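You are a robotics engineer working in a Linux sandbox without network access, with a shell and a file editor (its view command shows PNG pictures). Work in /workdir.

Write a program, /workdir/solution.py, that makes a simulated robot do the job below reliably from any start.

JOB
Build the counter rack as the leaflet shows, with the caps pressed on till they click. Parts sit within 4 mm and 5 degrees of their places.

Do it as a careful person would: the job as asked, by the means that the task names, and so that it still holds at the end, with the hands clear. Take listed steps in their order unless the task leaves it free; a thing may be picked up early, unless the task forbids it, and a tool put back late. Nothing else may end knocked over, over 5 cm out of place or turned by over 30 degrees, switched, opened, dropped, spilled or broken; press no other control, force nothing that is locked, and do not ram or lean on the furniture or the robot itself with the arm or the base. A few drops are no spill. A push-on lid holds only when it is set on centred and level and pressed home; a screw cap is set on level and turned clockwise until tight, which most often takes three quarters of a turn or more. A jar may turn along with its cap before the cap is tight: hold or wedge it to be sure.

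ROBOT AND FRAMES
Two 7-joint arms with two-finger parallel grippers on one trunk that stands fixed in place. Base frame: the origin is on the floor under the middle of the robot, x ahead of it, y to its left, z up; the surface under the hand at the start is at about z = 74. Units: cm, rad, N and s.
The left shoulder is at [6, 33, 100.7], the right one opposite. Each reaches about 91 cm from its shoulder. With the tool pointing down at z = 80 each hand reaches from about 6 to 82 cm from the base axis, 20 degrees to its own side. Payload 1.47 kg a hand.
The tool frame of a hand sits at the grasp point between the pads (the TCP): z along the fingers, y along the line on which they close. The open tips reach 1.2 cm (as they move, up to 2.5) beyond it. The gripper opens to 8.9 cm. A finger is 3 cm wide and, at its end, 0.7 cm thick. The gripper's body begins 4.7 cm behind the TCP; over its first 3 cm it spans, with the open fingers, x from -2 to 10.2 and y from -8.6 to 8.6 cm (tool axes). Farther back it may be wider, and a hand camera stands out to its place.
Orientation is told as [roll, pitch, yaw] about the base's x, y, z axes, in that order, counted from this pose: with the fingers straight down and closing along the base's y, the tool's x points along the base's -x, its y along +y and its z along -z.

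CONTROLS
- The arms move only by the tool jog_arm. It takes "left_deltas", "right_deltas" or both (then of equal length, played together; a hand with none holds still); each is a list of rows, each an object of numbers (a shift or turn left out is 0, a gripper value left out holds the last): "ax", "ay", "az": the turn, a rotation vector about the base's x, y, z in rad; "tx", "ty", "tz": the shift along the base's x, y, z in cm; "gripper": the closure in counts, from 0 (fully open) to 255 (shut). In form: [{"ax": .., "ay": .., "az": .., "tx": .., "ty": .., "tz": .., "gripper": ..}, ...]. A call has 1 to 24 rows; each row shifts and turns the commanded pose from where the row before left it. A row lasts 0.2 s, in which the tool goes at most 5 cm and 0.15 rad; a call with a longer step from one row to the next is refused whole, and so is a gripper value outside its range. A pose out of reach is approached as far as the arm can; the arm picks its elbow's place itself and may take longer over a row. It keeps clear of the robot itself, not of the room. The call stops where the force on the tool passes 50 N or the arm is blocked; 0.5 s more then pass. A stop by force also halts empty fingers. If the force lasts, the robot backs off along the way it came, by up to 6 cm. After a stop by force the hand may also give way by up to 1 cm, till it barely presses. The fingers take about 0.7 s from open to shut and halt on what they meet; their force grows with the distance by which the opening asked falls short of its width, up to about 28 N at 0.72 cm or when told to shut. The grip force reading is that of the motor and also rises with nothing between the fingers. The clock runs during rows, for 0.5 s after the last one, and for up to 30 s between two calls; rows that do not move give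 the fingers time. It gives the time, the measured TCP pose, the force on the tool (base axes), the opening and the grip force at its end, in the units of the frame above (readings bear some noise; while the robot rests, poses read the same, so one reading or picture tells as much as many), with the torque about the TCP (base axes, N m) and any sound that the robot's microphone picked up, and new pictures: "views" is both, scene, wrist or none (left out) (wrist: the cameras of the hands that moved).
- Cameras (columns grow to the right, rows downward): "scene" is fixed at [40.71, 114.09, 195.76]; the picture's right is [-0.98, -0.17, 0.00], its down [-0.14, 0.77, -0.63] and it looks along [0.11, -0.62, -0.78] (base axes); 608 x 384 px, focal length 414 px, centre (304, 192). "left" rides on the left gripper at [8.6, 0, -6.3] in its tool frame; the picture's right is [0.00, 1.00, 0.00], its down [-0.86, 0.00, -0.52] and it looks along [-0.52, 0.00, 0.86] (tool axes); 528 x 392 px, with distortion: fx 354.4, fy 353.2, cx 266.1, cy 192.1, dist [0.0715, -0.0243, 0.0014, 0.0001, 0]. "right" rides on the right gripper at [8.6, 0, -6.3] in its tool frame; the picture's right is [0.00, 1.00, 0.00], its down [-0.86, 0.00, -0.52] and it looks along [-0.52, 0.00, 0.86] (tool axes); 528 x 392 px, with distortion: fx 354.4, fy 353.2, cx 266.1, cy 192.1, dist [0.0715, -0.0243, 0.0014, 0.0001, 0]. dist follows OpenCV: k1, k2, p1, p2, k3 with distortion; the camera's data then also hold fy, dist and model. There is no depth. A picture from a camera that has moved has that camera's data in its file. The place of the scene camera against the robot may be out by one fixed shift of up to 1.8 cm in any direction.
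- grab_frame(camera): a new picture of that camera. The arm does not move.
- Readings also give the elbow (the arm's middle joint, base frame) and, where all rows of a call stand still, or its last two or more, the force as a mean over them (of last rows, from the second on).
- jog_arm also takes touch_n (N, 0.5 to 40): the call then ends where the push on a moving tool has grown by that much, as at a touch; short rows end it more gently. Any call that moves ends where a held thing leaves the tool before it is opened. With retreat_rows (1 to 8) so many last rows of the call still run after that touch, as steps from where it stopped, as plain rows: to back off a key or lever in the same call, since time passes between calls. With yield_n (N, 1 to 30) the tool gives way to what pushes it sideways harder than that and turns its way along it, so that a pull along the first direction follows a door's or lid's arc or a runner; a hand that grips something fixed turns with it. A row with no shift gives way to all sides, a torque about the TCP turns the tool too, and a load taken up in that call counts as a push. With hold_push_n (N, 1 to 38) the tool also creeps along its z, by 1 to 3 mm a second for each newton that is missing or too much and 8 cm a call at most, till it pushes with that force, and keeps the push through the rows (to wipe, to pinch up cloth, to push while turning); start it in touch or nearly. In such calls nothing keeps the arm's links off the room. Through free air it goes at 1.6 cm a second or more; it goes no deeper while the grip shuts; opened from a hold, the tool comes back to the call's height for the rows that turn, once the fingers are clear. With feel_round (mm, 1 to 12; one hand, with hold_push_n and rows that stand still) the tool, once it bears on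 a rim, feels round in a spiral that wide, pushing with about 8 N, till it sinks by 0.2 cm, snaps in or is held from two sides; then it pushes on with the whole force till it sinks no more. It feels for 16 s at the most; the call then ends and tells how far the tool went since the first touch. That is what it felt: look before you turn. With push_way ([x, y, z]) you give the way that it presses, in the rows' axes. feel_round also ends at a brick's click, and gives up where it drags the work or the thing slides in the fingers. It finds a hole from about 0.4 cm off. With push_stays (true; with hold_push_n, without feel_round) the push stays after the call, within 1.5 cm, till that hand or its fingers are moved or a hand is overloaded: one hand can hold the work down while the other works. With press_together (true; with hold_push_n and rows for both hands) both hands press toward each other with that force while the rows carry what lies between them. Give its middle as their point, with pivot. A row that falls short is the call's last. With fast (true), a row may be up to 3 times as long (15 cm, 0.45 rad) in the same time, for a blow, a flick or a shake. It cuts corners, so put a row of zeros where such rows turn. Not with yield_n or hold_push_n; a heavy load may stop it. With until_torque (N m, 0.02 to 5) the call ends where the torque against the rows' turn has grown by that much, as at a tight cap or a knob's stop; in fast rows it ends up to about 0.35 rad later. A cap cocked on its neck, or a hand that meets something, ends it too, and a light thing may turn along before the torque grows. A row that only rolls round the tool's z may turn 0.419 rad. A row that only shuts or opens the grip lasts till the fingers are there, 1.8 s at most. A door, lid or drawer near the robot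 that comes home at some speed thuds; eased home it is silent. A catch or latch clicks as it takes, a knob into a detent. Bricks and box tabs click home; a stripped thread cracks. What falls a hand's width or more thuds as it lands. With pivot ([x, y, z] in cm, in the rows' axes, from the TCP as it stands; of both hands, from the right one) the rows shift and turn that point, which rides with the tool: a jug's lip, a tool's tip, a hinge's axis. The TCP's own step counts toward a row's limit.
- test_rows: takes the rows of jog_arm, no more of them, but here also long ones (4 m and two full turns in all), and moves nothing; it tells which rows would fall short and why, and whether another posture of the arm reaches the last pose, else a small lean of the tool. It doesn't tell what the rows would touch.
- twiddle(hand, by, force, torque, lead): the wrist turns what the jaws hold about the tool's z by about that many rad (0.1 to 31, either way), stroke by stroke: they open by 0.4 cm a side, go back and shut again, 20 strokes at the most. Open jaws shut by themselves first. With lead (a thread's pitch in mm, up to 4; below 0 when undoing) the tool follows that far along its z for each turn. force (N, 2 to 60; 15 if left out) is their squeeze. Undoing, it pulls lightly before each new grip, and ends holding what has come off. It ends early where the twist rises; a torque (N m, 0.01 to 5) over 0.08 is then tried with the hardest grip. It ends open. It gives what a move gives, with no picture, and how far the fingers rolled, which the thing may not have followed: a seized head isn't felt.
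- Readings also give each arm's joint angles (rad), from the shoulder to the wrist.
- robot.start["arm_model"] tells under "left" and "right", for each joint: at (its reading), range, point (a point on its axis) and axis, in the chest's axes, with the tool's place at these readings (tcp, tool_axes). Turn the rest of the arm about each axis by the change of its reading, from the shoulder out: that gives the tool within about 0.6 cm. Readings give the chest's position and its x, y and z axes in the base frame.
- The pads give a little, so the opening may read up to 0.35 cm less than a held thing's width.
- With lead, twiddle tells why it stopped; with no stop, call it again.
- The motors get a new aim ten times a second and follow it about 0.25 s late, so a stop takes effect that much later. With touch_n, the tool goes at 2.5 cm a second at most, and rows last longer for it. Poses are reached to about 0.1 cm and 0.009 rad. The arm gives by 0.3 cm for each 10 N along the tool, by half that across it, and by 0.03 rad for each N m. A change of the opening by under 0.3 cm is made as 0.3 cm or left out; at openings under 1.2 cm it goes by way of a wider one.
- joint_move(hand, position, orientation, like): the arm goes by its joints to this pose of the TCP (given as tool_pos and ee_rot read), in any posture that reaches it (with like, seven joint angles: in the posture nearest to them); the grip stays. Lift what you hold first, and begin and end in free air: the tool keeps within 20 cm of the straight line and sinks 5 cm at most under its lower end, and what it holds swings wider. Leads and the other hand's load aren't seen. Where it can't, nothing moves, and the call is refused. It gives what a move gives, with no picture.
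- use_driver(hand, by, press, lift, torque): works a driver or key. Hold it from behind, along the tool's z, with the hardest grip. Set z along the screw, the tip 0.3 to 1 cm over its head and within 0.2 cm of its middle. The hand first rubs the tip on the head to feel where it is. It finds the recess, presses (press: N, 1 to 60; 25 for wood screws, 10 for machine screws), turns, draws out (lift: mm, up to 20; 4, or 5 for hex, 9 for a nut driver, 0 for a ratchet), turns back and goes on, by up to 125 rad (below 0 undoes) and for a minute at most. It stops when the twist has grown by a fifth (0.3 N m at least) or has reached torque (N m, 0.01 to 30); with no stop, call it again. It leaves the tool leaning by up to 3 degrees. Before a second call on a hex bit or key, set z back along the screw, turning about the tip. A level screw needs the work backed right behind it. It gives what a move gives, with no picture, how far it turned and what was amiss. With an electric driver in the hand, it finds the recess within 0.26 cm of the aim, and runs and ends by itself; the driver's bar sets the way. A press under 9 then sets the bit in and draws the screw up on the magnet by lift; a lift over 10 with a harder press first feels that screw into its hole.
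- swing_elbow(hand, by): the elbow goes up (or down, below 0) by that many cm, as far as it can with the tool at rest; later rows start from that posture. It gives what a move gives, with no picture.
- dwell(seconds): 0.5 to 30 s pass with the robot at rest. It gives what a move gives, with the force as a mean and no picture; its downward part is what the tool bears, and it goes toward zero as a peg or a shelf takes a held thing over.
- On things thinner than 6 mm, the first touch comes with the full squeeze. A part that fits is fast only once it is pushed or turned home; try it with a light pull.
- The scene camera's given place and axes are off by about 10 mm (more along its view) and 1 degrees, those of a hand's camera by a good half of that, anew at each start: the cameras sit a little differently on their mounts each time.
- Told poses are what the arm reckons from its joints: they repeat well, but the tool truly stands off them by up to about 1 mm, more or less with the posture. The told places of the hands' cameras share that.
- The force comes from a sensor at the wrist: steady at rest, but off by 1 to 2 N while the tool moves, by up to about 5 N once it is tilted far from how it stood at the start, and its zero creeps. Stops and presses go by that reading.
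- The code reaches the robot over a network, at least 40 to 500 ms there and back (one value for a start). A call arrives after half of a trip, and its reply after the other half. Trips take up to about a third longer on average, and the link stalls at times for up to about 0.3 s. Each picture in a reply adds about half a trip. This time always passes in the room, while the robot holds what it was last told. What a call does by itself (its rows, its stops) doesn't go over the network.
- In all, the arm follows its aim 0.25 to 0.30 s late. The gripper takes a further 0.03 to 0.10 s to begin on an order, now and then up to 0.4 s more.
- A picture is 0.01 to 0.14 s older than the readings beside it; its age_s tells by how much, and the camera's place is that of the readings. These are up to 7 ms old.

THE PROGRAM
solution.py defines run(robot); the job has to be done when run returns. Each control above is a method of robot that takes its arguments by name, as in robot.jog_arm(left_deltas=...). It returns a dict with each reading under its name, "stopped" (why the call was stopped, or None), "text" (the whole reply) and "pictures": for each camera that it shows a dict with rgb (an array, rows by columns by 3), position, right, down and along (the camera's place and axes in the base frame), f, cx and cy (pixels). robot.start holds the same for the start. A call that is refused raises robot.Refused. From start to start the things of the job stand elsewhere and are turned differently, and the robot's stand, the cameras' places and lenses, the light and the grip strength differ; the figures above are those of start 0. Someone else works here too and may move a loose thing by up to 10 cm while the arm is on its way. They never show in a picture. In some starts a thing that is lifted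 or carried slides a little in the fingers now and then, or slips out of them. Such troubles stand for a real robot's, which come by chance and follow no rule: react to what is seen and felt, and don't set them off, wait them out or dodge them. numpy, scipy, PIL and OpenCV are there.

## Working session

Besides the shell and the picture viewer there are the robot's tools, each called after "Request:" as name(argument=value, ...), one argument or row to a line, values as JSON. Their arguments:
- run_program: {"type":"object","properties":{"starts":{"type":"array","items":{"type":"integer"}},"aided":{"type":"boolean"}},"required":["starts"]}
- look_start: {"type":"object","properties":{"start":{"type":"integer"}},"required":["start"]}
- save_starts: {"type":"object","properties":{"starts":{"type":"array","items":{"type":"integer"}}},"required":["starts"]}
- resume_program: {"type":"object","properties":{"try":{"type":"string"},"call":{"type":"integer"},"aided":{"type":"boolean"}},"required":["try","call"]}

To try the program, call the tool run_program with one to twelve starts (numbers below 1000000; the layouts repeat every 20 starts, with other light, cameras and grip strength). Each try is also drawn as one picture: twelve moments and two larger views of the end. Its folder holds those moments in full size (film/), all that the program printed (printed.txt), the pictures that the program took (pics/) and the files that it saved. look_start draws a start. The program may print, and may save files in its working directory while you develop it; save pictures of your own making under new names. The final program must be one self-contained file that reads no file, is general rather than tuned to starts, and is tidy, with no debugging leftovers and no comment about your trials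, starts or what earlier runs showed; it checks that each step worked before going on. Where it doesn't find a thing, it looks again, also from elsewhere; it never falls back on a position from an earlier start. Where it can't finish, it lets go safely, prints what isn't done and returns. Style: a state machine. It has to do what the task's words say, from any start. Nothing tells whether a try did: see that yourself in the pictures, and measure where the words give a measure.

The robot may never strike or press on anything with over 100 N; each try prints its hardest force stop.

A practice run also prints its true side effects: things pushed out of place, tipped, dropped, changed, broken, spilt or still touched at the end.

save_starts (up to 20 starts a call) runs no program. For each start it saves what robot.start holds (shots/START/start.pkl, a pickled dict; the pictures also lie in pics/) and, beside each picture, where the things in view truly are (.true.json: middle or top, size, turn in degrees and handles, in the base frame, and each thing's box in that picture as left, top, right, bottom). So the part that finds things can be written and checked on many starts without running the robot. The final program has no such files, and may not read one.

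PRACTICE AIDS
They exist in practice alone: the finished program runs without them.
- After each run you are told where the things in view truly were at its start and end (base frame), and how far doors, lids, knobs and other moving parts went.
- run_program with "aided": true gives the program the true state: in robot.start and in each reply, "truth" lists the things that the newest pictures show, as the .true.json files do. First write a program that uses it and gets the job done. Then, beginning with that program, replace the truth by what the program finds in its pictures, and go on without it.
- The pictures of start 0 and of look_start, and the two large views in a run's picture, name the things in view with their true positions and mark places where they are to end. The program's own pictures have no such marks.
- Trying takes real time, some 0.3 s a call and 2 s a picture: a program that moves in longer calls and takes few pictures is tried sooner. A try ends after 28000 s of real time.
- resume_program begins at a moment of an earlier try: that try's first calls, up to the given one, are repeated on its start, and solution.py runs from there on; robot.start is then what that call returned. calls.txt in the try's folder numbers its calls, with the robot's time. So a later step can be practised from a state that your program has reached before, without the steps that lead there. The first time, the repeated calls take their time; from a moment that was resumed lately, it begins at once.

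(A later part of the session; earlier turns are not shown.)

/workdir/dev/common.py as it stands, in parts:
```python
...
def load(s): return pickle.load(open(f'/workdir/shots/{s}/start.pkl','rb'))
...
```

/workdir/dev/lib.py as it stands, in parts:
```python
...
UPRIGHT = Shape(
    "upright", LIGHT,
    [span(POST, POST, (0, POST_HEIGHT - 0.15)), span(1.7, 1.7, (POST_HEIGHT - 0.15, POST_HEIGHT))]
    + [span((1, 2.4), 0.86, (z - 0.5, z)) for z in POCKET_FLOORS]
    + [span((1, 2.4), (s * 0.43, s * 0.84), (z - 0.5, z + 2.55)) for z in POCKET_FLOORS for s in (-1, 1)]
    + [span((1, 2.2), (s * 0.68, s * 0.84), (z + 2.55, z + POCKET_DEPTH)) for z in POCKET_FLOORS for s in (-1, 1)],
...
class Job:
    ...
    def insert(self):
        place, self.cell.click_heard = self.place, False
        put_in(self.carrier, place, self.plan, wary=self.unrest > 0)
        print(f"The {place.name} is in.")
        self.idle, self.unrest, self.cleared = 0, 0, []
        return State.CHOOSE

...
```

```bash
cd /workdir; cat dev/src/52_detect.py; cat tmp/fl.py; cat tmp/fl2.py; cat dev/common.py
```

```text
# --------------------------------------------------------------------------------------
# Finding the parts in a set of pictures
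# --------------------------------------------------------------------------------------

WHOLE_TABLE = np.array([(26.0, 100.0), (-82.0, 82.0)])
GOOD_SUPPORT, NEW_SUPPORT = 0.32, 0.4


class Chart:
    """The pictures laid over one another on level planes: what lies in a plane agrees in all."""

    SCALE, BORDER = 3, 72

    def __init__(self, views, tall=()):
        self.views, self.origin, self.layers = views, WHOLE_TABLE[:, 0], {}
        self.cells = (np.diff(WHOLE_TABLE)[:, 0] // 2).astype(int) + 1
        self.size = self.cells * 2 * self.SCALE
        self.sources = []
        for view in views:
            clear = 1 - cv2.dilate(view.cover([*view.blockers, *(part.blocker for part in tall)]), np.ones((5, 5)))
            clear[[0, -1]] = clear[:, [0, -1]] = 0
            tones = cv2.GaussianBlur(view.rgb @ COLOUR_AXES, (0, 0), 0.8)
            self.sources.append((cv2.merge([*cv2.split(tones), clear.astype(np.float32)]), cv2.merge(view.classes[:COOL])))

    def place(self, cell):
        return self.origin + (np.asarray(cell) + 0.5) / self.SCALE

    def layer(self, height):
        """Maps of the colour classes, and of the edges by the cosine and sine of twice their way."""
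        if height not in self.layers:
            axes = [start + 2 * np.arange(-1, count + 1) + 1 for start, count in zip(self.origin, self.cells)]
            grid, rim = np.stack(np.meshgrid(*axes, [height], indexing="ij"), -1)[:, :, 0], 2 * self.SCALE
            total, weight = np.zeros((*self.size, 6), np.float32), np.zeros((*self.size, 1), np.float32)
            for view, (tones, classes) in zip(self.views, self.sources):
                pixels = cv2.resize(view.project(grid).astype(np.float32), None, fx=rim, fy=rim)[rim:-rim, rim:-rim]
                flat = sample(tones, pixels)
                clear = cv2.erode(np.ascontiguousarray(flat[..., 3]), np.ones((3, 3)))[..., None]
                gx, gy = (cv2.Sobel(flat, -1, k, 1 - k)[..., :3] / (4 * flat[..., :1] + 100) for k in (0, 1))
                xx, yy, xy = dot(gx, gx), dot(gy, gy), dot(gx, gy)
                edges = cv2.merge([xx - yy, 2 * xy]) / (xx + yy + 0.07 ** 2)[..., None]
                total[..., :4] += sample(classes, pixels) * clear
                total[..., 4:] += edges * clear
                weight += clear
            maps = (total / (weight + 0.2)).transpose(2, 0, 1)
            self.layers[height] = np.pad(maps, ((0, 0), (self.BORDER,) * 2, (self.BORDER,) * 2))
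        return self.layers[height]

    def probes(self, shape, rest):
        """Where to look for the shape's colour, for other colours and for its level edges."""
        coarse = np.isinf(shape.spacing) & ~shape.printed
        points, normals = apply(rest, shape.points[coarse]), shape.normals[coarse] @ rest[:3, :3].T
        upper = normals[..., 2].min(1) > -0.9
        points, normals = points[upper], normals[upper]
        outward = unit((normals * (np.abs(normals[..., 2:]) < 0.9) * (1, 1, 0)).sum(1))
        outer = ~shape.contains(apply(inverse(rest), points + 1.2 * outward - 0.2 * Z)) & (dot(outward, points - rest[:3, 3]) > 0)
        chosen = np.random.default_rng(0).permutation(np.nonzero(outer)[0])[:40]
        points, outward, level = points[chosen], outward[chosen], normals[chosen, :, 2].max(1) > 0.9
        low = np.round(points[:, 2] * 2) / 2
        heights = np.where(points[:, 2] < TABLE + 7, low, 3 * np.round(points[:, 2] / 3))
        return points, outward, level, heights

    def guesses(self, shape, rest):
        """Scores and frames for the shape, lying as in rest but shifted and turned on the level."""
        points, outward, level, heights = self.probes(shape, rest)
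        layers, colour = [self.layer(height) for height in heights], min(shape.colour, LIGHT)
        period = math.pi if shape is BAR else 2 * math.pi / len(shape.symmetry)
        step = np.clip(0.55 / norm(points[:, :2]).max(), 3 * DEG, 15 * DEG)
        best, best_yaw = np.zeros(self.size, np.float32), np.zeros(self.size, np.float32)
        for yaw in np.arange(0, period, step):
            rotation, score = turn(yaw * Z), np.zeros(self.size, np.float32)
            for point, way, edge, maps in zip(points @ rotation.T, outward @ rotation.T, level, layers):
                terms = [(colour, -0.5, 1.0), (colour, 1.1, -0.6)]
                if edge:
                    terms += [(4, 0.0, way[0] ** 2 - way[1] ** 2), (5, 0.0, 2 * way[0] * way[1])]
                for channel, offset, weight in terms:
                    x, y = (self.BORDER + round(self.SCALE * (point[k] + offset * way[k])) for k in (0, 1))
                    cv2.scaleAdd(maps[channel, x:x + self.size[0], y:y + self.size[1]], weight / len(points), score, score)
            best_yaw[score > best] = yaw
            np.maximum(best, score, out=best)
        peaks = np.argwhere((best >= cv2.dilate(best, np.ones((7, 7)))) & (best > 0.45))
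        return [(best[x, y], pose((*self.place((x, y)), 0), turn(best_yaw[x, y] * Z)) @ rest) for x, y in peaks]


def overlaps(shape, frame, parts, depth=0.5):
    """Whether the shape would reach into the table or into a part; a thing may stand in the holder."""
    others = merged([solid(part.frame, part.shape.hull if part.shape is LEAFLET else part.shape.boxes)
                     for part in parts if part.shape is not HOLDER])
    body = solid(pose(), shape.hull if shape is LEAFLET else shape.boxes)
    return min(body_gaps(frame[None], body, others)[0], table_gaps(frame[None], body)[0]) < -depth


def levelled(shape, frame):
    """The frame, turned about the shape's middle until its steepest axis is upright."""
    steepest = frame[:3, np.argmax(np.abs(frame[2, :3]))]
    lean = cross(steepest * np.sign(steepest[2]), Z)
    return turned(frame, unit(lean) * math.asin(min(1, norm(lean))), apply(frame, shape.middle))


def settled(views, shape, fit, blockers):
    """The fit, or one that rests squarely on the table if that suits the pictures as well."""
    rest = shape.resting(levelled(shape, fit.frame), TABLE)
    if norm(apply(rest, shape.corners) - apply(fit.frame, shape.corners)).max() > 1.5:
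        return fit
    resting = fit_pose(views, shape, rest, on_table(0.5, 0.05), blockers, (5, 2))
    sunk = apply(fit.frame, shape.corners)[:, 2].min() < TABLE + 0.3
    return resting if resting.support > (0.8 if sunk else 0.97) * fit.support else fit


def evidence(fit):
    return (fit.support - 0.25) * math.sqrt(fit.count)


def best_fit(views, shape, frames, freedom, blockers, reaches=(7, 3, 2), centre=None, trust=1.0):
    """The best of the fits that begin at each of the frames; the first one's evidence counts trust times."""
    if len(frames) > 3:
        fits = [fit_pose(views, shape, frame, freedom, blockers, reaches[:1], centre) for frame in frames[1:]]
        frames = [frames[0], *(fit.frame for fit in sorted(fits, key=evidence)[-3:])]
    first, *others = (fit_pose(views, shape, frame, freedom, blockers, reaches, centre) for frame in frames)
    return max([first, *(fit for fit in others if evidence(fit) > trust * evidence(first))], key=evidence)


def turned_over(shape, frame):
    """The frame, and those in which the shape lies in the same spot with another side up."""
    bottom = apply(frame, shape.corners)[:, 2].min()
    return [shape.resting(frame @ alike, bottom) for alike in shape.alike]


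def right_way_up(views, shape, frame, blockers):
    """A cap has the same outline upside down, but its top is even and its hollow is not."""
    if shape is not CAP:
        return frame
    grid, votes = np.array(list(itertools.product(np.linspace(-0.95, 0.95, 7), repeat=2))), 0.0
    for view in views:
        facing = unit(view.frame[:3, 3] - apply(frame, CAP.middle)) @ frame[:3, 2]
        points = apply(frame, np.column_stack([grid, np.full(len(grid), CAP_HEIGHT * (facing > 0))]))
        pixels = view.project(points)
        if abs(facing) > 0.4 and view.holds(pixels).all() and view.unblocked(points, blockers).all():
            darkest, brightest = np.percentile(sample(cv2.blur(view.rgb, (3, 3)), pixels[None]).sum(-1), (10, 90))
            votes += facing * (2 * ramp(brightest / (darkest + 1), 1.22, 1.5) - 1) / norm(points[0] - view.frame[:3, 3])
    return frame @ CAP_FLIP if votes > 0 else frame


def usual_guesses(chart, shape):
    """Frames at which the shape may stand on the table as it was laid out, each with its variants."""
    rest = shape.resting(pose(rotation=LEAFLET_LEAN if shape is LEAFLET else np.eye(3)), TABLE)
    spins = pose(rotation=turn(np.outer(np.arange(0, 360, 30 if shape is UPRIGHT else 360) * DEG, Z)))
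    return [(score, frame @ spins) for score, frame in chart.guesses(shape, rest)]


def fallen_guesses(chart, shape, heights):
    """Frames at which the shape may have come to lie, on any side and on top of other things."""
    template, rotation = (BAR, turn(X * math.pi / 2)) if shape is UPRIGHT else (shape, np.eye(3))
    rest = pose(-rotation @ shape.middle, rotation)
    return [(score, turned_over(shape, frame)) for height in heights
            for score, frame in chart.guesses(template, template.resting(rest, height))]


def is_double(views, shape, frame, parts):
    """Whether the pictures show a known part of the same kind where the shape would be."""
    twins = [(part.frame, grown(shape.hull, 0.5)) for part in parts if part.shape is shape]
    axis = np.argmax(np.diff(shape.bounds))
    points = apply(frame, shape.middle + np.outer(np.linspace(-0.4, 0.4, 5), np.diff(shape.bounds)[axis] * np.eye(3)[axis]))
    hits = [~view.unblocked(1.3 * points - 0.3 * view.frame[:3, 3], twins) & view.unblocked(points)
            for view in views if view.holds(view.project(points)).all()]
    return bool(hits) and np.mean(hits) > 0.7


def examine(views, shape, frames, freedom, others):
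    """The best fit from these frames; one that does not agree with the other parts has no support."""
    blockers = [part.blocker for part in others]
    fit = fit_pose(views, shape, frames[0], freedom, blockers, (7,))
    if fit.support > 0.5 * GOOD_SUPPORT:
        fit = best_fit(views, shape, frames, freedom, blockers)
    if fit.support > 0.8 * GOOD_SUPPORT:
        fit = best_fit(views, shape, turned_over(shape, fit.frame), freedom, blockers, (5, 3, 2), trust=1.02)
        fit = settled(views, shape, fit, blockers)
        if evidence(fit) < 1.6 or overlaps(shape, fit.frame, others) or is_double(views, shape, fit.frame, others):
            return fit._replace(support=0.8 * GOOD_SUPPORT)
    return fit


def confirm(views, shape, guesses, known, freedom, least):
    """Fits the likeliest guesses and yields the parts that the pictures bear out, till too many have failed."""
    others, patience = list(known), 2.0
    for _, frames in sorted(guesses, key=lambda guess: -guess[0]):
        frames = [frame for frame in frames if not overlaps(shape, frame, others, 0.9)]
        if frames and not is_double(views, shape, frames[0], others):
            fit = examine(views, shape, frames, freedom, others)
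            if fit.support > least:
                others.append(Part(shape, right_way_up(views, shape, fit.frame, [other.blocker for other in others])))
                yield others[-1]
            elif (patience := patience - 0.04 - fit.support) < 0:
                return


def find(chart, shape, wanted, known, hints=(), shelves=()):
    """Up to so many parts of the shape besides the known ones; hints are frames at which one may be."""
    found = []

    def search(guesses, freedom, least):
        found.extend(itertools.islice(confirm(chart.views, shape, guesses, [*known, *found], freedom, least), wanted - len(found)))

    search([(0, [frame]) for frame in hints], any_way(0.8, 0.08), NEW_SUPPORT)
    if len(found) < wanted:
        search(usual_guesses(chart, shape), np.diag([0.6, 0.6, 0.3, 0.004, 0.004, 0.15]), GOOD_SUPPORT)
    if len(found) < wanted and shape in (UPRIGHT, BEAM, DECK, CAP):
        search(fallen_guesses(chart, shape, [*TABLE + np.arange(4.0), *shelves]), any_way(0.7, 0.08), NEW_SUPPORT)
    return found
import sys,os,glob,re,time; sys.path.insert(0,'/workdir/dev')
from common import *; import lib as L; from lib import *
part,nparts=map(int,sys.argv[1:3]); out=[]
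for run in sorted(glob.glob('runs/01[34]*')+glob.glob('runs/021*'))[part::nparts]:
    for l in open(run+'/log.txt'):
        m=re.search(r'^\[(\d+) .*  load \[([\d, ]+)\]',l)
        if not m: continue
        ns=eval('['+m[2]+']'); own=int(m[1])+1
        if not os.path.exists(f'{run}/rec/{own}.pkl'): continue
        r=Rec(run[5:],own); k=r.arms[r.h]['load']
        if k is None or r.parts[k].shape is not UPRIGHT: continue
        j=job_at(run[5:],own); arm=j.carrier; cams={}
        V=[Rec(run[5:],n,cams).view for n in [*ns,own]]
        (p,),fr,centre=play_in_hand(arm); B=j.cell.blockers(p)
        res=[]
        for a in UPRIGHT.alike:
            f=fit_pose(V[:-1],UPRIGHT,p.frame@a,fr,B,CLOSE_REACHES,centre); g=fit_pose(V,UPRIGHT,f.frame,fr,B,(8,4,2),centre)
            T=[]
            for v in V:
                t=trace(v,UPRIGHT,g.frame,B,2)
                T.append(None if t is None else (t.index,t.outline,associate(t.offsets,t.weights,np.zeros(len(t.index)),.9)[2]))
            res.append((f,g,T))
        out.append((run[5:],ns,own,res))
pickle.dump(out,open(f'tmp/fl{part}.pkl','wb')); print(len(out))
import sys; sys.path.insert(0,'/workdir/dev')
from common import *; import lib as L; from lib import *
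np.set_printoptions(precision=2,suppress=True,linewidth=200)
D=pickle.load(open('tmp/fl0.pkl','rb'))+pickle.load(open('tmp/fl1.pkl','rb'))
for i in (0,1):
    E=np.array([[evidence(r[i]) for r in d[3]] for d in D]); ratio=E[:,1:]/E[:,:1]
    print('views',2+i,'median',np.median(ratio,0),'\n p90',np.percentile(ratio,90,0))
    for k in np.argsort(-ratio.max(1))[:8]: print('  ',D[k][0],D[k][2],E[k])
import pickle, json, numpy as np, cv2
def load(s): return pickle.load(open(f'/workdir/shots/{s}/start.pkl','rb'))
def truth(s):
    out=[]
    for c in ['scene','left','right']:
        for t in json.load(open(f'/workdir/shots/{s}/pics/000_{c}.true.json'))['things']:
            if not any(o['name']==t['name'] and o['centre']==t['centre'] for o in out): out.append(t)
    return sorted(out,key=lambda t:t['name'])
def save(name,rgb): cv2.imwrite(f'/workdir/tmp/{name}.png',np.ascontiguousarray(rgb[...,::-1]))
def recs(n):
    import glob
    return pickle.load(open(glob.glob(f'/workdir/runs/{n:03d}_*/rec.pkl')[0],'rb'))
def sheet(name,ims,cols=3,k=1.0):
    h=max(i.shape[0] for i in ims); w=max(i.shape[1] for i in ims)
    L=[np.pad(i,((0,h-i.shape[0]),(0,w-i.shape[1]),(0,0))) for i in ims]
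    while len(L)%cols: L.append(L[0]*0)
    a=np.vstack([np.hstack(L[i:i+cols]) for i in range(0,len(L),cols)])
    if k!=1: a=cv2.resize(a,None,fx=k,fy=k,interpolation=cv2.INTER_CUBIC if k>1 else cv2.INTER_AREA)
    save(name,a)
def true_parts(T):
    """(shape, frame) from truth list; lying uprights are skipped"""
    import lib as L
    out=[]
    for t in T:
        sh={'rack upright':L.UPRIGHT,'rack beam':L.BEAM,'rack deck':L.DECK,'upright cap':L.CAP,'rack plinth':L.PLINTH,'upright holder':L.HOLDER}.get(t['name'])
        if sh is None or t['tilt']>3: continue
        R=L.turn(L.Z*(t['yaw']+90*(sh is L.HOLDER))*L.DEG)
        out.append((sh,L.pose(np.array(t['centre'])-R@sh.bounds.mean(1),R)))
    return out
def tool_of(state,h):
    import lib as L
    return L.pose(state[h+'_tool_pos'],L.Rotation.from_euler('xyz',state[h+'_ee_rot']).as_matrix()@L.TOOL_DOWN)
def view_of(r,cams):
    import lib as L
    h=r['h']; fb=L.finger_boxes(r['state'][h+'_opening'])[:8].copy(); fb[...,0]-=.1; fb[...,1]+=.1
    return L.View(r['pic'],cams[h],[(tool_of(r['state'],h),fb)])
def overlay(view,parts,k=2,gamma=0.7,crop=None):
    import lib as L
    im=cv2.resize((255*(view.rgb/255)**gamma).astype(np.uint8),None,fx=k,fy=k,interpolation=cv2.INTER_CUBIC)
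    for p in parts:
        i,P,o,ol=L.visible_edges(view,p.shape,p.frame,[q.blocker for q in parts if q is not p])
        for (u,v),a in zip((view.project(P)+.5)*k-.5,ol):
            cv2.circle(im,(int(u*16),int(v*16)),16,(255,0,0) if a else (255,255,0),-1,cv2.LINE_AA,4)
    if crop is not None:
        x0,y0,x1,y1=crop; im=im[int(y0*k):int(y1*k),int(x0*k):int(x1*k)]
    return im
def measure_faces(views,parts,shape,reach=3,blur=0.8):
    """offsets of each box face from the edge residuals"""
    import lib as L
    n=len(shape.boxes)*6; A=np.eye(n)*1e-2; b=np.zeros(n); D=[]
    for p in parts:
        if p.shape is not shape: continue
        for v in views:
            t=L.trace(v,shape,p.frame,[q.blocker for q in parts if q is not p],reach)
            if not t: continue
            t=L.Trace(*[x[~shape.printed[t.index]] for x in t]); J=np.zeros((len(t.index),n)); g=t.slopes@p.frame[:3,:3]
            for k in range(2):
                N=shape.normals[t.index,k]; ax=np.abs(N).argmax(1); side=(N.sum(1)>0).astype(int)
                J[np.arange(len(ax)),shape.owner[t.index]*6+ax*2+side]=g[np.arange(len(ax)),ax]
            D.append((J,t.offsets,t.weights))
    J,O,W=[np.vstack(x) for x in zip(*D)]; x=np.zeros(n)
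    for bl in np.geomspace(reach/2,blur,10):
        s,a,_=L.associate(O,W,J@x,bl); H=(J.T*s)@J+np.eye(n)*10; x=np.linalg.solve(H,(J.T*s)@a)
    return shape.boxes+x.reshape(-1,3,2),np.sqrt(np.diag(np.linalg.inv(H))).reshape(-1,3,2)
def survey(s):
    import glob
    return pickle.load(open(sorted(glob.glob(f'/workdir/runs/00[678]_start{s}/rec.pkl'))[-1],'rb'))
def survey_views(s):
    import lib as L
    cams={'left':L.Camera(),'right':L.Camera()}
    return [L.View(r['pic'],cams[r['h']],r['blockers']) for r in survey(s)]
def found_parts(s):
    """parts as detected in the recorded survey, or from the truth where there is none"""
    import lib as L, os
    SH={x.name:x for x in (L.PLINTH,L.UPRIGHT,L.BEAM,L.DECK,L.CAP,L.HOLDER,L.LEAFLET)}
    if os.path.exists(f'/workdir/tmp/found{s}.pkl'): return [L.Part(SH[n],f) for n,f in pickle.load(open(f'/workdir/tmp/found{s}.pkl','rb'))]
    P=[L.Part(*p) for p in true_parts(truth(s))]
    if not any(p.shape is L.PLINTH for p in P): P.append(L.Part(L.PLINTH,L.pose((71,10,74),L.turn(-L.Z*np.pi/2))))
    P=[L.Part(p.shape,p.shape.resting(p.frame,74.)) for p in P]
    ref=found_parts(14); d=[p for p in P if p.shape is L.PLINTH][0].centre-ref[0].centre
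    return P+[L.Part(p.shape,L.shifted(p.frame,d*(1,1,0))) for p in ref if p.shape in (L.LEAFLET,L.HOLDER) and not any(q.shape is p.shape for q in P)]
class Rec:
    """a recorded look: .view, .parts, .arms, .truth"""
    def __init__(s,run,n,cams=None):
        import lib as L, glob
        d=pickle.load(open(glob.glob(f'/workdir/runs/{run}/rec/{n}.pkl')[0],'rb')); s.d=d; s.h=d['h']
        SH={x.name:x for x in (L.PLINTH,L.UPRIGHT,L.BEAM,L.DECK,L.CAP,L.HOLDER,L.LEAFLET)}
        cam=(cams or {}).get(s.h) or L.Camera()
        if not cams or s.h not in cams: cam.error=d['error']; cam.table_tone=d['tone']
        if cams is not None: cams[s.h]=cam
        s.view=L.View(d['pic'],cam,d['blockers']); s.truth=d['truth']; s.arms=d['arms']; s.parts=[]
        for nm,f,done in d['parts']:
            s.parts.append(L.Part(SH[nm],f)); s.parts[-1].done=done
def show(run,ns,k=1.5,cols=2,name='a',gamma=.7):
    sheet(name,[overlay(r.view,r.parts,k=k,gamma=gamma) for r in (Rec(run,n) for n in ns)],cols)
def job_at(run,n,robot=None):
    """a Job with the beliefs of a recorded look"""
    import lib as L
    r=Rec(run,n)
    class R: start=load(int(run.split('start')[1])%20); Refused=Exception
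    j=L.Job(robot or R()); c=j.cell; c.unseen=[]; c.parts=r.parts
    for a in c.arms:
        d=r.arms[a.name]; a.tool,a.opening,a.joints,a.grip=d['tool'],d['opening'],d['joints'],d['grip']; a.pinch=a.opening
        a.load=None if d['load'] is None else c.parts[d['load']]
    j.places=L.rack_places([p for p in c.parts if p.shape is L.PLINTH][0])
    for pl in j.places:
        pl.part=next((p for p in c.parts if p.done and p.shape is pl.shape and L.norm(p.centre-L.apply(pl.goal(),p.shape.middle))<1.2),None)
    return j
def job_snap(run,n):
    """a Job with the beliefs of a state snapshot"""
    import lib as L
    d=pickle.load(open(f'/workdir/runs/{run}/snap/{n}.pkl','rb'))
    class R: start=load(int(run.split('start')[1])%20); Refused=Exception
    job=L.Job(R()); cell=job.cell; cell.unseen=[]
    SH={x.name:x for x in (L.PLINTH,L.UPRIGHT,L.BEAM,L.DECK,L.CAP,L.HOLDER,L.LEAFLET)}
    cell.parts=[L.Part(SH[nm],f,dn) for nm,f,dn in d['parts']]; job.places=L.rack_places(cell.parts[0])
    for pl,k in zip(job.places,d['places']): pl.part=None if k is None else cell.parts[k]
    for pl in job.places[-4:]: pl.clicked=bool(pl.part)
    for a in cell.arms:
        e=d['arms'][a.name]; a.tool,a.opening,a.joints,a.grip,a.pinch=e['tool'],e['opening'],e['joints'],e['grip'],e['pinch']; a.aim=a.tool
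        a.load=None if e['load'] is None else cell.parts[e['load']]
    return job
```

```bash
cd /workdir; export OMP_NUM_THREADS=1 OPENBLAS_NUM_THREADS=1; cat > tmp/fl3.py <<'E'
import sys; sys.path.insert(0,'/workdir/dev')
from common import *; import lib as L; from lib import *
np.set_printoptions(precision=2,suppress=True,linewidth=200)
D=pickle.load(open('tmp/fl0.pkl','rb'))+pickle.load(open('tmp/fl1.pkl','rb'))
def stat(T,nv,base,inner,power,only):
    s=n=0
    for t in T[:nv]:
        if t is None: continue
        idx,ol,m=t
        w=np.where(ol|UPRIGHT.printed[idx],1.0,inner)
        if only: w=w*((UPRIGHT.owner[idx]>1)|(UPRIGHT.printed[idx] if only==2 else False))
        s+=(m-base)@w; n+=w.sum()
    return s/(n+5)**power
for nv in (2,3):
  for only in (0,1,2):
    for base in (0.15,0.25,0.35):
      for inner in (0.2,0.6):
        for power in (0,0.5):
            E=np.array([[stat(r[2],nv,base,inner,power,only) for r in d[3]] for d in D if not (d[0]=='021_start39' and d[2]==82)])
            m=E[:,:1]-E[:,1:]
            thr=max(0,-m.min())
            mm=m[:,1]; thr2=max(0,-mm.min())
            print(nv,only,base,inner,power,'worst %.2f median %.2f  catch %.2f | flip180 worst %.2f med %.2f catch %.2f'%(m.min(),np.median(m.min(1)),(m.min(1)>1.2*thr).mean(),mm.min(),np.median(mm),(mm>1.2*thr2).mean()))
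E
python3 tmp/fl3.py
```

```text
2 0 0.15 0.2 0 worst -12.25 median 9.39  catch 0.33 | flip180 worst -12.25 med 10.43 catch 0.36
2 0 0.15 0.2 0.5 worst -1.15 median 0.70  catch 0.15 | flip180 worst -1.15 med 0.71 catch 0.18
2 0 0.15 0.6 0 worst -16.00 median 11.21  catch 0.32 | flip180 worst -16.00 med 13.13 catch 0.36
2 0 0.15 0.6 0.5 worst -1.60 median 0.70  catch 0.07 | flip180 worst -1.60 med 0.78 catch 0.09
2 0 0.25 0.2 0 worst -13.57 median 9.48  catch 0.32 | flip180 worst -13.57 med 9.56 catch 0.35
2 0 0.25 0.2 0.5 worst -1.20 median 0.70  catch 0.11 | flip180 worst -1.20 med 0.72 catch 0.15
2 0 0.25 0.6 0 worst -20.36 median 10.49  catch 0.17 | flip180 worst -20.36 med 13.14 catch 0.23
2 0 0.25 0.6 0.5 worst -1.76 median 0.61  catch 0.07 | flip180 worst -1.76 med 0.72 catch 0.08
2 0 0.35 0.2 0 worst -14.89 median 9.85  catch 0.22 | flip180 worst -14.89 med 9.96 catch 0.25
2 0 0.35 0.2 0.5 worst -1.25 median 0.71  catch 0.10 | flip180 worst -1.25 med 0.75 catch 0.12
2 0 0.35 0.6 0 worst -24.72 median 9.94  catch 0.10 | flip180 worst -24.72 med 11.76 catch 0.12
2 0 0.35 0.6 0.5 worst -1.91 median 0.53  catch 0.03 | flip180 worst -1.91 med 0.60 catch 0.05
2 1 0.15 0.2 0 worst -4.68 median 4.73  catch 0.39 | flip180 worst -4.68 med 8.23 catch 0.69
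2 1 0.15 0.2 0.5 worst -0.73 median 0.71  catch 0.32 | flip180 worst -0.73 med 1.32 catch 0.68
2 1 0.15 0.6 0 worst -3.35 median 6.05  catch 0.70 | flip180 worst -3.35 med 11.13 catch 0.92
2 1 0.15 0.6 0.5 worst -0.47 median 0.78  catch 0.65 | flip180 worst -0.47 med 1.37 catch 0.86
2 1 0.25 0.2 0 worst -2.56 median 3.89  catch 0.61 | flip180 worst -2.56 med 6.43 catch 0.82
2 1 0.25 0.2 0.5 worst -0.44 median 0.69  catch 0.61 | flip180 worst -0.44 med 1.13 catch 0.83
2 1 0.25 0.6 0 worst -3.60 median 3.93  catch 0.45 | flip180 worst -3.60 med 8.92 catch 0.73
2 1 0.25 0.6 0.5 worst -0.66 median 0.65  catch 0.34 | flip180 worst -0.66 med 1.31 catch 0.65
2 1 0.35 0.2 0 worst -3.43 median 2.84  catch 0.32 | flip180 worst -3.43 med 5.61 catch 0.62
2 1 0.35 0.2 0.5 worst -0.63 median 0.58  catch 0.32 | flip180 worst -0.63 med 1.05 catch 0.65
2 1 0.35 0.6 0 worst -8.38 median 1.40  catch 0.03 | flip180 worst -8.38 med 4.25 catch 0.36
2 1 0.35 0.6 0.5 worst -1.10 median 0.37  catch 0.05 | flip180 worst -1.10 med 0.97 catch 0.40
2 2 0.15 0.2 0 worst -9.61 median 6.31  catch 0.25 | flip180 worst -6.58 med 7.67 catch 0.48
2 2 0.15 0.2 0.5 worst -0.90 median 0.41  catch 0.24 | flip180 worst -0.90 med 0.70 catch 0.27
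2 2 0.15 0.6 0 worst -5.53 median 9.39  catch 0.64 | flip180 worst -5.25 med 10.16 catch 0.76
2 2 0.15 0.6 0.5 worst -0.60 median 0.45  catch 0.41 | flip180 worst -0.60 med 0.70 catch 0.49
2 2 0.25 0.2 0 worst -6.43 median 4.91  catch 0.38 | flip180 worst -4.76 med 5.89 catch 0.52
2 2 0.25 0.2 0.5 worst -0.71 median 0.36  catch 0.32 | flip180 worst -0.71 med 0.58 catch 0.38
2 2 0.25 0.6 0 worst -4.18 median 5.86  catch 0.55 | flip180 worst -4.18 med 8.25 catch 0.64
2 2 0.25 0.6 0.5 worst -1.01 median 0.20  catch 0.26 | flip180 worst -1.01 med 0.55 catch 0.31
2 2 0.35 0.2 0 worst -4.01 median 3.88  catch 0.47 | flip180 worst -4.01 med 5.61 catch 0.57
2 2 0.35 0.2 0.5 worst -0.66 median 0.28  catch 0.32 | flip180 worst -0.66 med 0.47 catch 0.38
2 2 0.35 0.6 0 worst -9.06 median 2.53  catch 0.27 | flip180 worst -9.06 med 4.28 catch 0.34
2 2 0.35 0.6 0.5 worst -1.42 median 0.00  catch 0.19 | flip180 worst -1.42 med 0.23 catch 0.24
3 0 0.15 0.2 0 worst -21.85 median 12.60  catch 0.09 | flip180 worst -21.85 med 13.34 catch 0.12
3 0 0.15 0.2 0.5 worst -0.37 median 0.80  catch 0.78 | flip180 worst -0.10 med 0.91 catch 0.95
3 0 0.15 0.6 0 worst -16.38 median 16.80  catch 0.35 | flip180 worst -16.38 med 18.07 catch 0.42
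3 0 0.15 0.6 0.5 worst -0.52 median 0.92  catch 0.67 | flip180 worst -0.08 med 0.97 catch 0.93
3 0 0.25 0.2 0 worst -10.29 median 12.92  catch 0.55 | flip180 worst -10.29 med 14.63 catch 0.60
3 0 0.25 0.2 0.5 worst -0.35 median 0.79  catch 0.80 | flip180 worst -0.17 med 0.93 catch 0.95
3 0 0.25 0.6 0 worst -10.06 median 16.75  catch 0.67 | flip180 worst -5.70 med 18.34 catch 0.88
3 0 0.25 0.6 0.5 worst -0.52 median 0.90  catch 0.65 | flip180 worst -0.29 med 1.02 catch 0.82
3 0 0.35 0.2 0 worst -6.08 median 13.87  catch 0.80 | flip180 worst -3.83 med 15.18 catch 0.89
3 0 0.35 0.2 0.5 worst -0.41 median 0.81  catch 0.77 | flip180 worst -0.41 med 0.93 catch 0.83
3 0 0.35 0.6 0 worst -10.16 median 16.77  catch 0.64 | flip180 worst -8.22 med 19.18 catch 0.74
3 0 0.35 0.6 0.5 worst -0.61 median 0.90  catch 0.59 | flip180 worst -0.61 med 1.05 catch 0.67
3 1 0.15 0.2 0 worst -14.71 median 4.04  catch 0.02 | flip180 worst -11.92 med 11.10 catch 0.34
3 1 0.15 0.2 0.5 worst -1.61 median 0.57  catch 0.02 | flip180 worst -1.13 med 1.37 catch 0.50
3 1 0.15 0.6 0 worst -10.78 median 6.83  catch 0.23 | flip180 worst -6.68 med 15.24 catch 0.76
3 1 0.15 0.6 0.5 worst -1.12 median 0.74  catch 0.20 | flip180 worst -0.52 med 1.59 catch 0.89
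3 1 0.25 0.2 0 worst -13.39 median 4.41  catch 0.02 | flip180 worst -9.52 med 9.74 catch 0.43
3 1 0.25 0.2 0.5 worst -1.52 median 0.60  catch 0.02 | flip180 worst -0.98 med 1.35 catch 0.56
3 1 0.25 0.6 0 worst -11.64 median 5.30  catch 0.11 | flip180 worst -11.14 med 14.15 catch 0.52
3 1 0.25 0.6 0.5 worst -1.20 median 0.72  catch 0.12 | flip180 worst -0.74 med 1.49 catch 0.75
3 1 0.35 0.2 0 worst -12.07 median 3.52  catch 0.03 | flip180 worst -7.12 med 10.40 catch 0.55
3 1 0.35 0.2 0.5 worst -1.44 median 0.60  catch 0.02 | flip180 worst -0.83 med 1.25 catch 0.62
3 1 0.35 0.6 0 worst -15.60 median 2.08  catch 0.00 | flip180 worst -15.60 med 13.82 catch 0.35
3 1 0.35 0.6 0.5 worst -1.27 median 0.57  catch 0.05 | flip180 worst -0.97 med 1.47 catch 0.59
3 2 0.15 0.2 0 worst -14.94 median 8.88  catch 0.14 | flip180 worst -14.94 med 11.02 catch 0.19
3 2 0.15 0.2 0.5 worst -1.18 median 0.68  catch 0.25 | flip180 worst -1.18 med 0.82 catch 0.28
3 2 0.15 0.6 0 worst -10.39 median 12.93  catch 0.51 | flip180 worst -8.90 med 14.25 catch 0.65
3 2 0.15 0.6 0.5 worst -0.79 median 0.93  catch 0.49 | flip180 worst -0.68 med 1.13 catch 0.64
3 2 0.25 0.2 0 worst -12.64 median 7.62  catch 0.24 | flip180 worst -12.64 med 9.90 catch 0.30
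3 2 0.25 0.2 0.5 worst -1.06 median 0.70  catch 0.30 | flip180 worst -1.06 med 0.88 catch 0.34
3 2 0.25 0.6 0 worst -11.09 median 11.65  catch 0.43 | flip180 worst -9.73 med 14.19 catch 0.57
3 2 0.25 0.6 0.5 worst -0.90 median 0.90  catch 0.44 | flip180 worst -0.85 med 1.14 catch 0.55
3 2 0.35 0.2 0 worst -10.83 median 7.57  catch 0.36 | flip180 worst -10.34 med 9.95 catch 0.44
3 2 0.35 0.2 0.5 worst -0.94 median 0.66  catch 0.36 | flip180 worst -0.94 med 0.89 catch 0.41
3 2 0.35 0.6 0 worst -13.89 median 10.52  catch 0.36 | flip180 worst -13.89 med 13.23 catch 0.43
3 2 0.35 0.6 0.5 worst -1.38 median 0.77  catch 0.28 | flip180 worst -1.16 med 1.20 catch 0.41
```

```bash
cd /workdir; export OMP_NUM_THREADS=1 OPENBLAS_NUM_THREADS=1; cat dev/log.py; cat dev/src/00_head.py; cat dev/ed.py; cp dev/lib.py tmp/lib_old.py; grep -n "slid(" dev/src/*.py
```

```text
# ---- development logging (not part of the final program)
import pickle as _pk, time as _tm, functools as _ft, os as _os
np.set_printoptions(precision=2, suppress=True, linewidth=200)
_LOG = None
_MOVES = open("moves.pkl", "wb")
_NOW = {"t": 0.0, "n": 0}
def _log(*a):
    global _LOG
    _LOG = _LOG or open("log.txt", "w")
    print(f"[{_NOW['n']} {_NOW['t']:.0f}s]", *a, file=_LOG, flush=True)
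_call = Cell.call
def _logged_call(self, control, **kw):
    real = self.robot
    class Spy:
        Refused = real.Refused
        def __getattr__(s, name):
            def f(**k):
                if name == "joint_move":
                    arm = self.arms[k["hand"] == "right"]
                    mv = dict(n=_NOW["n"] + 1, h=k["hand"], q0=arm.joints, like=np.array(k["like"]), other=arm.other.joints, load=arm.load and (arm.load.shape.name, arm.grip),
                              opening=(arm.opening, arm.other.opening), t0=_NOW["t"], cpu=_tm.process_time() - _NOW.get("cpu", 0), parts=[(q.shape.name, q.frame) for q in self.parts])
                try: r = getattr(real, name)(**k)
                except real.Refused as e:
                    if name == "joint_move": _pk.dump(dict(mv, q1=None, text=str(e)), _MOVES); _MOVES.flush()
                    _log("    REFUSED", name, str(e)[:90]); raise
                _NOW["cpu"] = _tm.process_time()
                if name == "joint_move":
                    q1 = np.array(r[k["hand"] + "_joint angles"])
                    _pk.dump(dict(mv, q1=q1, t1=r["t"], text=r["text"]), _MOVES); _MOVES.flush()
                    if np.abs(q1 - mv["like"]).max() > 0.25: _log("    OTHER POSTURE", mv["q0"], mv["like"], q1)
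                _NOW["n"] += 1
                _NOW["t"] = r.get("t", _NOW["t"]); _NOW["last"] = r
                if name == "grab_frame": _NOW["pic"] = r
                else:
                    h = k.get("hand") or ("left" if "left_deltas" in k else "right")
                    rows = k.get(h + "_deltas", [])
                    tot = np.array([sum(x.get(q, 0) for x in rows) for q in ROW_KEYS])
                    extra = [l for l in r["text"].split("\n") if not l.startswith(("left_", "right_", "chest", "t:", "stopped")) and "joints allow" not in l]
                    what = "G%d" % rows[0]["gripper"] if rows and "gripper" in rows[0] else "push%g" % k["hold_push_n"] if "hold_push_n" in k else tot if rows else ""
                    _log("   ", "jog" if rows else "move", h[0].upper(), what, "->", np.array(r[h + "_tool_pos"]), "F", np.array(r[h + "_contact_force"]), "op", r[h + "_opening"], "STOP " + str(r["stopped"])[:(28 if "changed by" in str(r["stopped"]) else 300)] if r["stopped"] else "", "|".join(extra)[:400])
                return r
            return f
    self.robot = Spy()
    try: return _call(self, control, **kw)
    finally: self.robot = real
Cell.call = _logged_call
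def _beliefs(cell):
    return dict(parts=[(q.shape.name, q.frame, q.done) for q in cell.parts],
                arms={a.name: dict(tool=a.tool, opening=a.opening, joints=a.joints, grip=a.grip, load=cell.parts.index(a.load) if a.load else None,
                                   pinch=a.pinch, way_back=a.way_back, error=a.camera.error, tone=a.camera.table_tone) for a in cell.arms})
_look = Arm.look
def _logged_look(self):
    v = _look(self)
    r = _NOW["pic"]; p = dict(r["pictures"][self.name])
    _os.makedirs("rec", exist_ok=True)
    v.number = _NOW["n"]
    _pk.dump(dict(h=self.name, pic=p, blockers=v.blockers, truth=r.get("truth"), error=self.camera.error, tone=self.camera.table_tone, **_beliefs(self.cell)), open(f"rec/{_NOW['n']}.pkl", "wb"))
    _NOW.setdefault("truths", []).append(r.get("truth") or []); del _NOW["truths"][:-3]
    return v
Arm.look = _logged_look
_NAMES = {"rack upright": UPRIGHT, "rack beam": BEAM, "rack deck": DECK, "upright cap": CAP, "rack plinth": PLINTH}
def _err(part):
    T = [t for ts in _NOW.get("truths", [])[::-1] for t in ts if _NAMES.get(t["name"]) is part.shape]
    if not T: return ""
    c = apply(part.frame, part.shape.bounds.mean(1))
    t = min(T, key=lambda t: round(norm(c - t["centre"]) / 1.5))
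    return f"err {c - t['centre']} tilt {math.acos(min(1, abs(part.frame[2, 2]))) / DEG:.1f}/{t['tilt']}"
def _delta(a, b):
    s, w = difference(a, b); return f"{s} {(w / DEG).round(1)}"
def _wrap(name, before=None, after=None):
    f = globals()[name]
    @_ft.wraps(f)
    def g(*a, **k):
        memo = before(*a, **k) if before else None
        r = f(*a, **k)
        if after: after(memo, r, *a, **k)
        return r
    globals()[name] = g
def _nums(views): return [v.number for v in views]
_wrap("best_fit", after=lambda m, r, *a, **k: _NOW.update(fit=r))
_wrap("refit", after=lambda m, r, cell, part, views, *a: r.support > 0.33 or _log("  faint", part.shape.name, part.centre, _nums(views), "sup %.2f n %d" % r[1:3], "GONE" * int(is_gone(r))))
_wrap("right_way_up", after=lambda m, r, views, shape, frame, b: r is frame or _log("  cap flipped", apply(r, CAP.middle), _nums(views), r[2, :3]))
_wrap("press_home", lambda place, p: _log("  press", p.arm.name, place.name, place.part.centre, "cost %.1f" % p.cost, "z", p.offset[:3, 2], "lean %.0f" % (math.asin(p.offset[2, 0]) / DEG)))
_wrap("sight_rack", after=lambda m, r, cell, views, wanted: len(wanted) == 1 and _log("  rack", wanted[0].centre, _err(wanted[0])))
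_wrap("sight_loose", lambda arm, part: part.frame, lambda m, r, arm, part: _log("  loose", part.shape.name, _delta(m, part.frame), "sup %.2f n %d" % _NOW["fit"][1:3], _err(part)))
_wrap("sight_load", lambda arm, v: arm.load.frame, lambda m, r, arm, v: _log("  load", _nums(v), _delta(m, arm.load.frame), "sup %.2f n %d" % _NOW["fit"][1:3]))
_wrap("sight_work", lambda arm, *a: arm.load.frame, lambda m, r, arm, pts, bearers=(), *a: _log("  work", _delta(m, arm.load.frame), _err(arm.load), *[_err(b) for b in bearers[:1]]))
_wrap("sight_seated", after=lambda m, r, cell, place, views: _log("  seated", _nums(views), _delta(place.goal(), place.part.frame), "misfit %.2f" % r, _err(place.part)))
_wrap("take_up", lambda p: _log("  pick", p.arm.name, p.part.shape.name, p.part.centre, "cost %.1f" % p.cost, "at", p.tool[:3, 3], "z", p.tool[:3, 2], "y", p.tool[:3, 1], p.width))
_wrap("hand_over", lambda g, tool, w, q: _log("  handover from", g.name, "at", tool[:3, 3], "z", tool[:3, 2], "y", tool[:3, 1]))
_wrap("put_in", lambda arm, place, plan, **k: _log("  put", arm.name, place.name, place.goal()[:3, 3], "cost %.1f drop %.1f" % (plan.cost, plan.drop), "z", (place.goal() @ plan.symmetry @ inverse(arm.grip))[:3, 2]))
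_wrap("take_stock", lambda cell, *a: list(cell.parts), lambda m, r, cell, views, *a: _log("  stock", _nums(views)[::len(views) - 1], *[f"{p.shape.name[0]}{p.centre.round(1)}{'' if p.frame[2, 2] > .99 else p.frame[2, :3].round(1)}" for p in cell.parts if p not in m]))
for _c in (Placing, Plugging, SettingDown):
    def _mk(f):
        def g(self):
            h = self.height; r = f(self); _log("  settle", bool(r), "height %.2f -> %.2f" % (h, self.height), "to end", _delta(self.part.frame, self.end)); return r
        return g
    _c.settle = _mk(_c.settle)
for _s in State:
    if _s is not State.END:
        def _mk(f, nm):
            def g(self):
                _log(nm, "cpu %.0f" % _tm.process_time()); _NOW["job"] = self
                _os.makedirs("snap", exist_ok=True)
                if not _os.path.exists(f"snap/{_NOW['n']}.pkl"):
                    _pk.dump(dict(places=[self.cell.parts.index(p.part) if p.part else None for p in self.places], lost=[(q.shape.name, q.frame, self.cell.parts.index(q) if q in self.cell.parts else None) for q in self.lost],
                                  unsure=self.unsure, clearing=self.clearing, **_beliefs(self.cell)), open(f"snap/{_NOW['n']}.pkl", "wb"))
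                try: return f(self)
                except (Setback, Lost) as e:
                    _log("!!", nm, e, "sup %.2f n %d" % tuple(_NOW.get("fit", [0, 0, 0])[1:3])); raise
            return g
        setattr(Job, _s.name.lower(), _mk(getattr(Job, _s.name.lower()), _s.name))
"""Builds the counter rack: uprights, lower beams, lower deck, upper beams, upper deck, caps.

Lengths are in cm, angles in rad and poses are 4 x 4 matrices in the robot's base frame.
"""
import itertools
import math
import warnings
from collections import namedtuple
from enum import Enum, auto
from functools import cache

import cv2
import numpy as np
from scipy.sparse.csgraph import dijkstra
from scipy.spatial.distance import cdist
from scipy.spatial.transform import Rotation

warnings.filterwarnings("ignore", "Gimbal lock")
def sub(f,a,b,n=1):
    p='/workdir/dev/src/'+f if not f.startswith('/') else f; s=open(p).read(); assert a in s,(f,a); open(p,'w').write(s.replace(a,b,n))
def cut(f,a,b,new):
    """replace from the start of a up to (not including) b; b None = end of file"""
    p='/workdir/dev/src/'+f; s=open(p).read(); i=s.index(a); j=len(s) if b is None else s.index(b,i+1); open(p,'w').write(s[:i]+new+s[j:])
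dev/src/70_sight.py:153:def slid(part, distances):
dev/src/70_sight.py:166:    fit = best_fit(views, part.shape, slid(part, () if standing else (1.5, 3.0, 4.5, 6.0)), freedom, blockers, CLOSE_REACHES, trust=1.1)
dev/src/70_sight.py:220:    fit = search(slid(part, (0.9, 1.8, 2.7, 3.6)))
```

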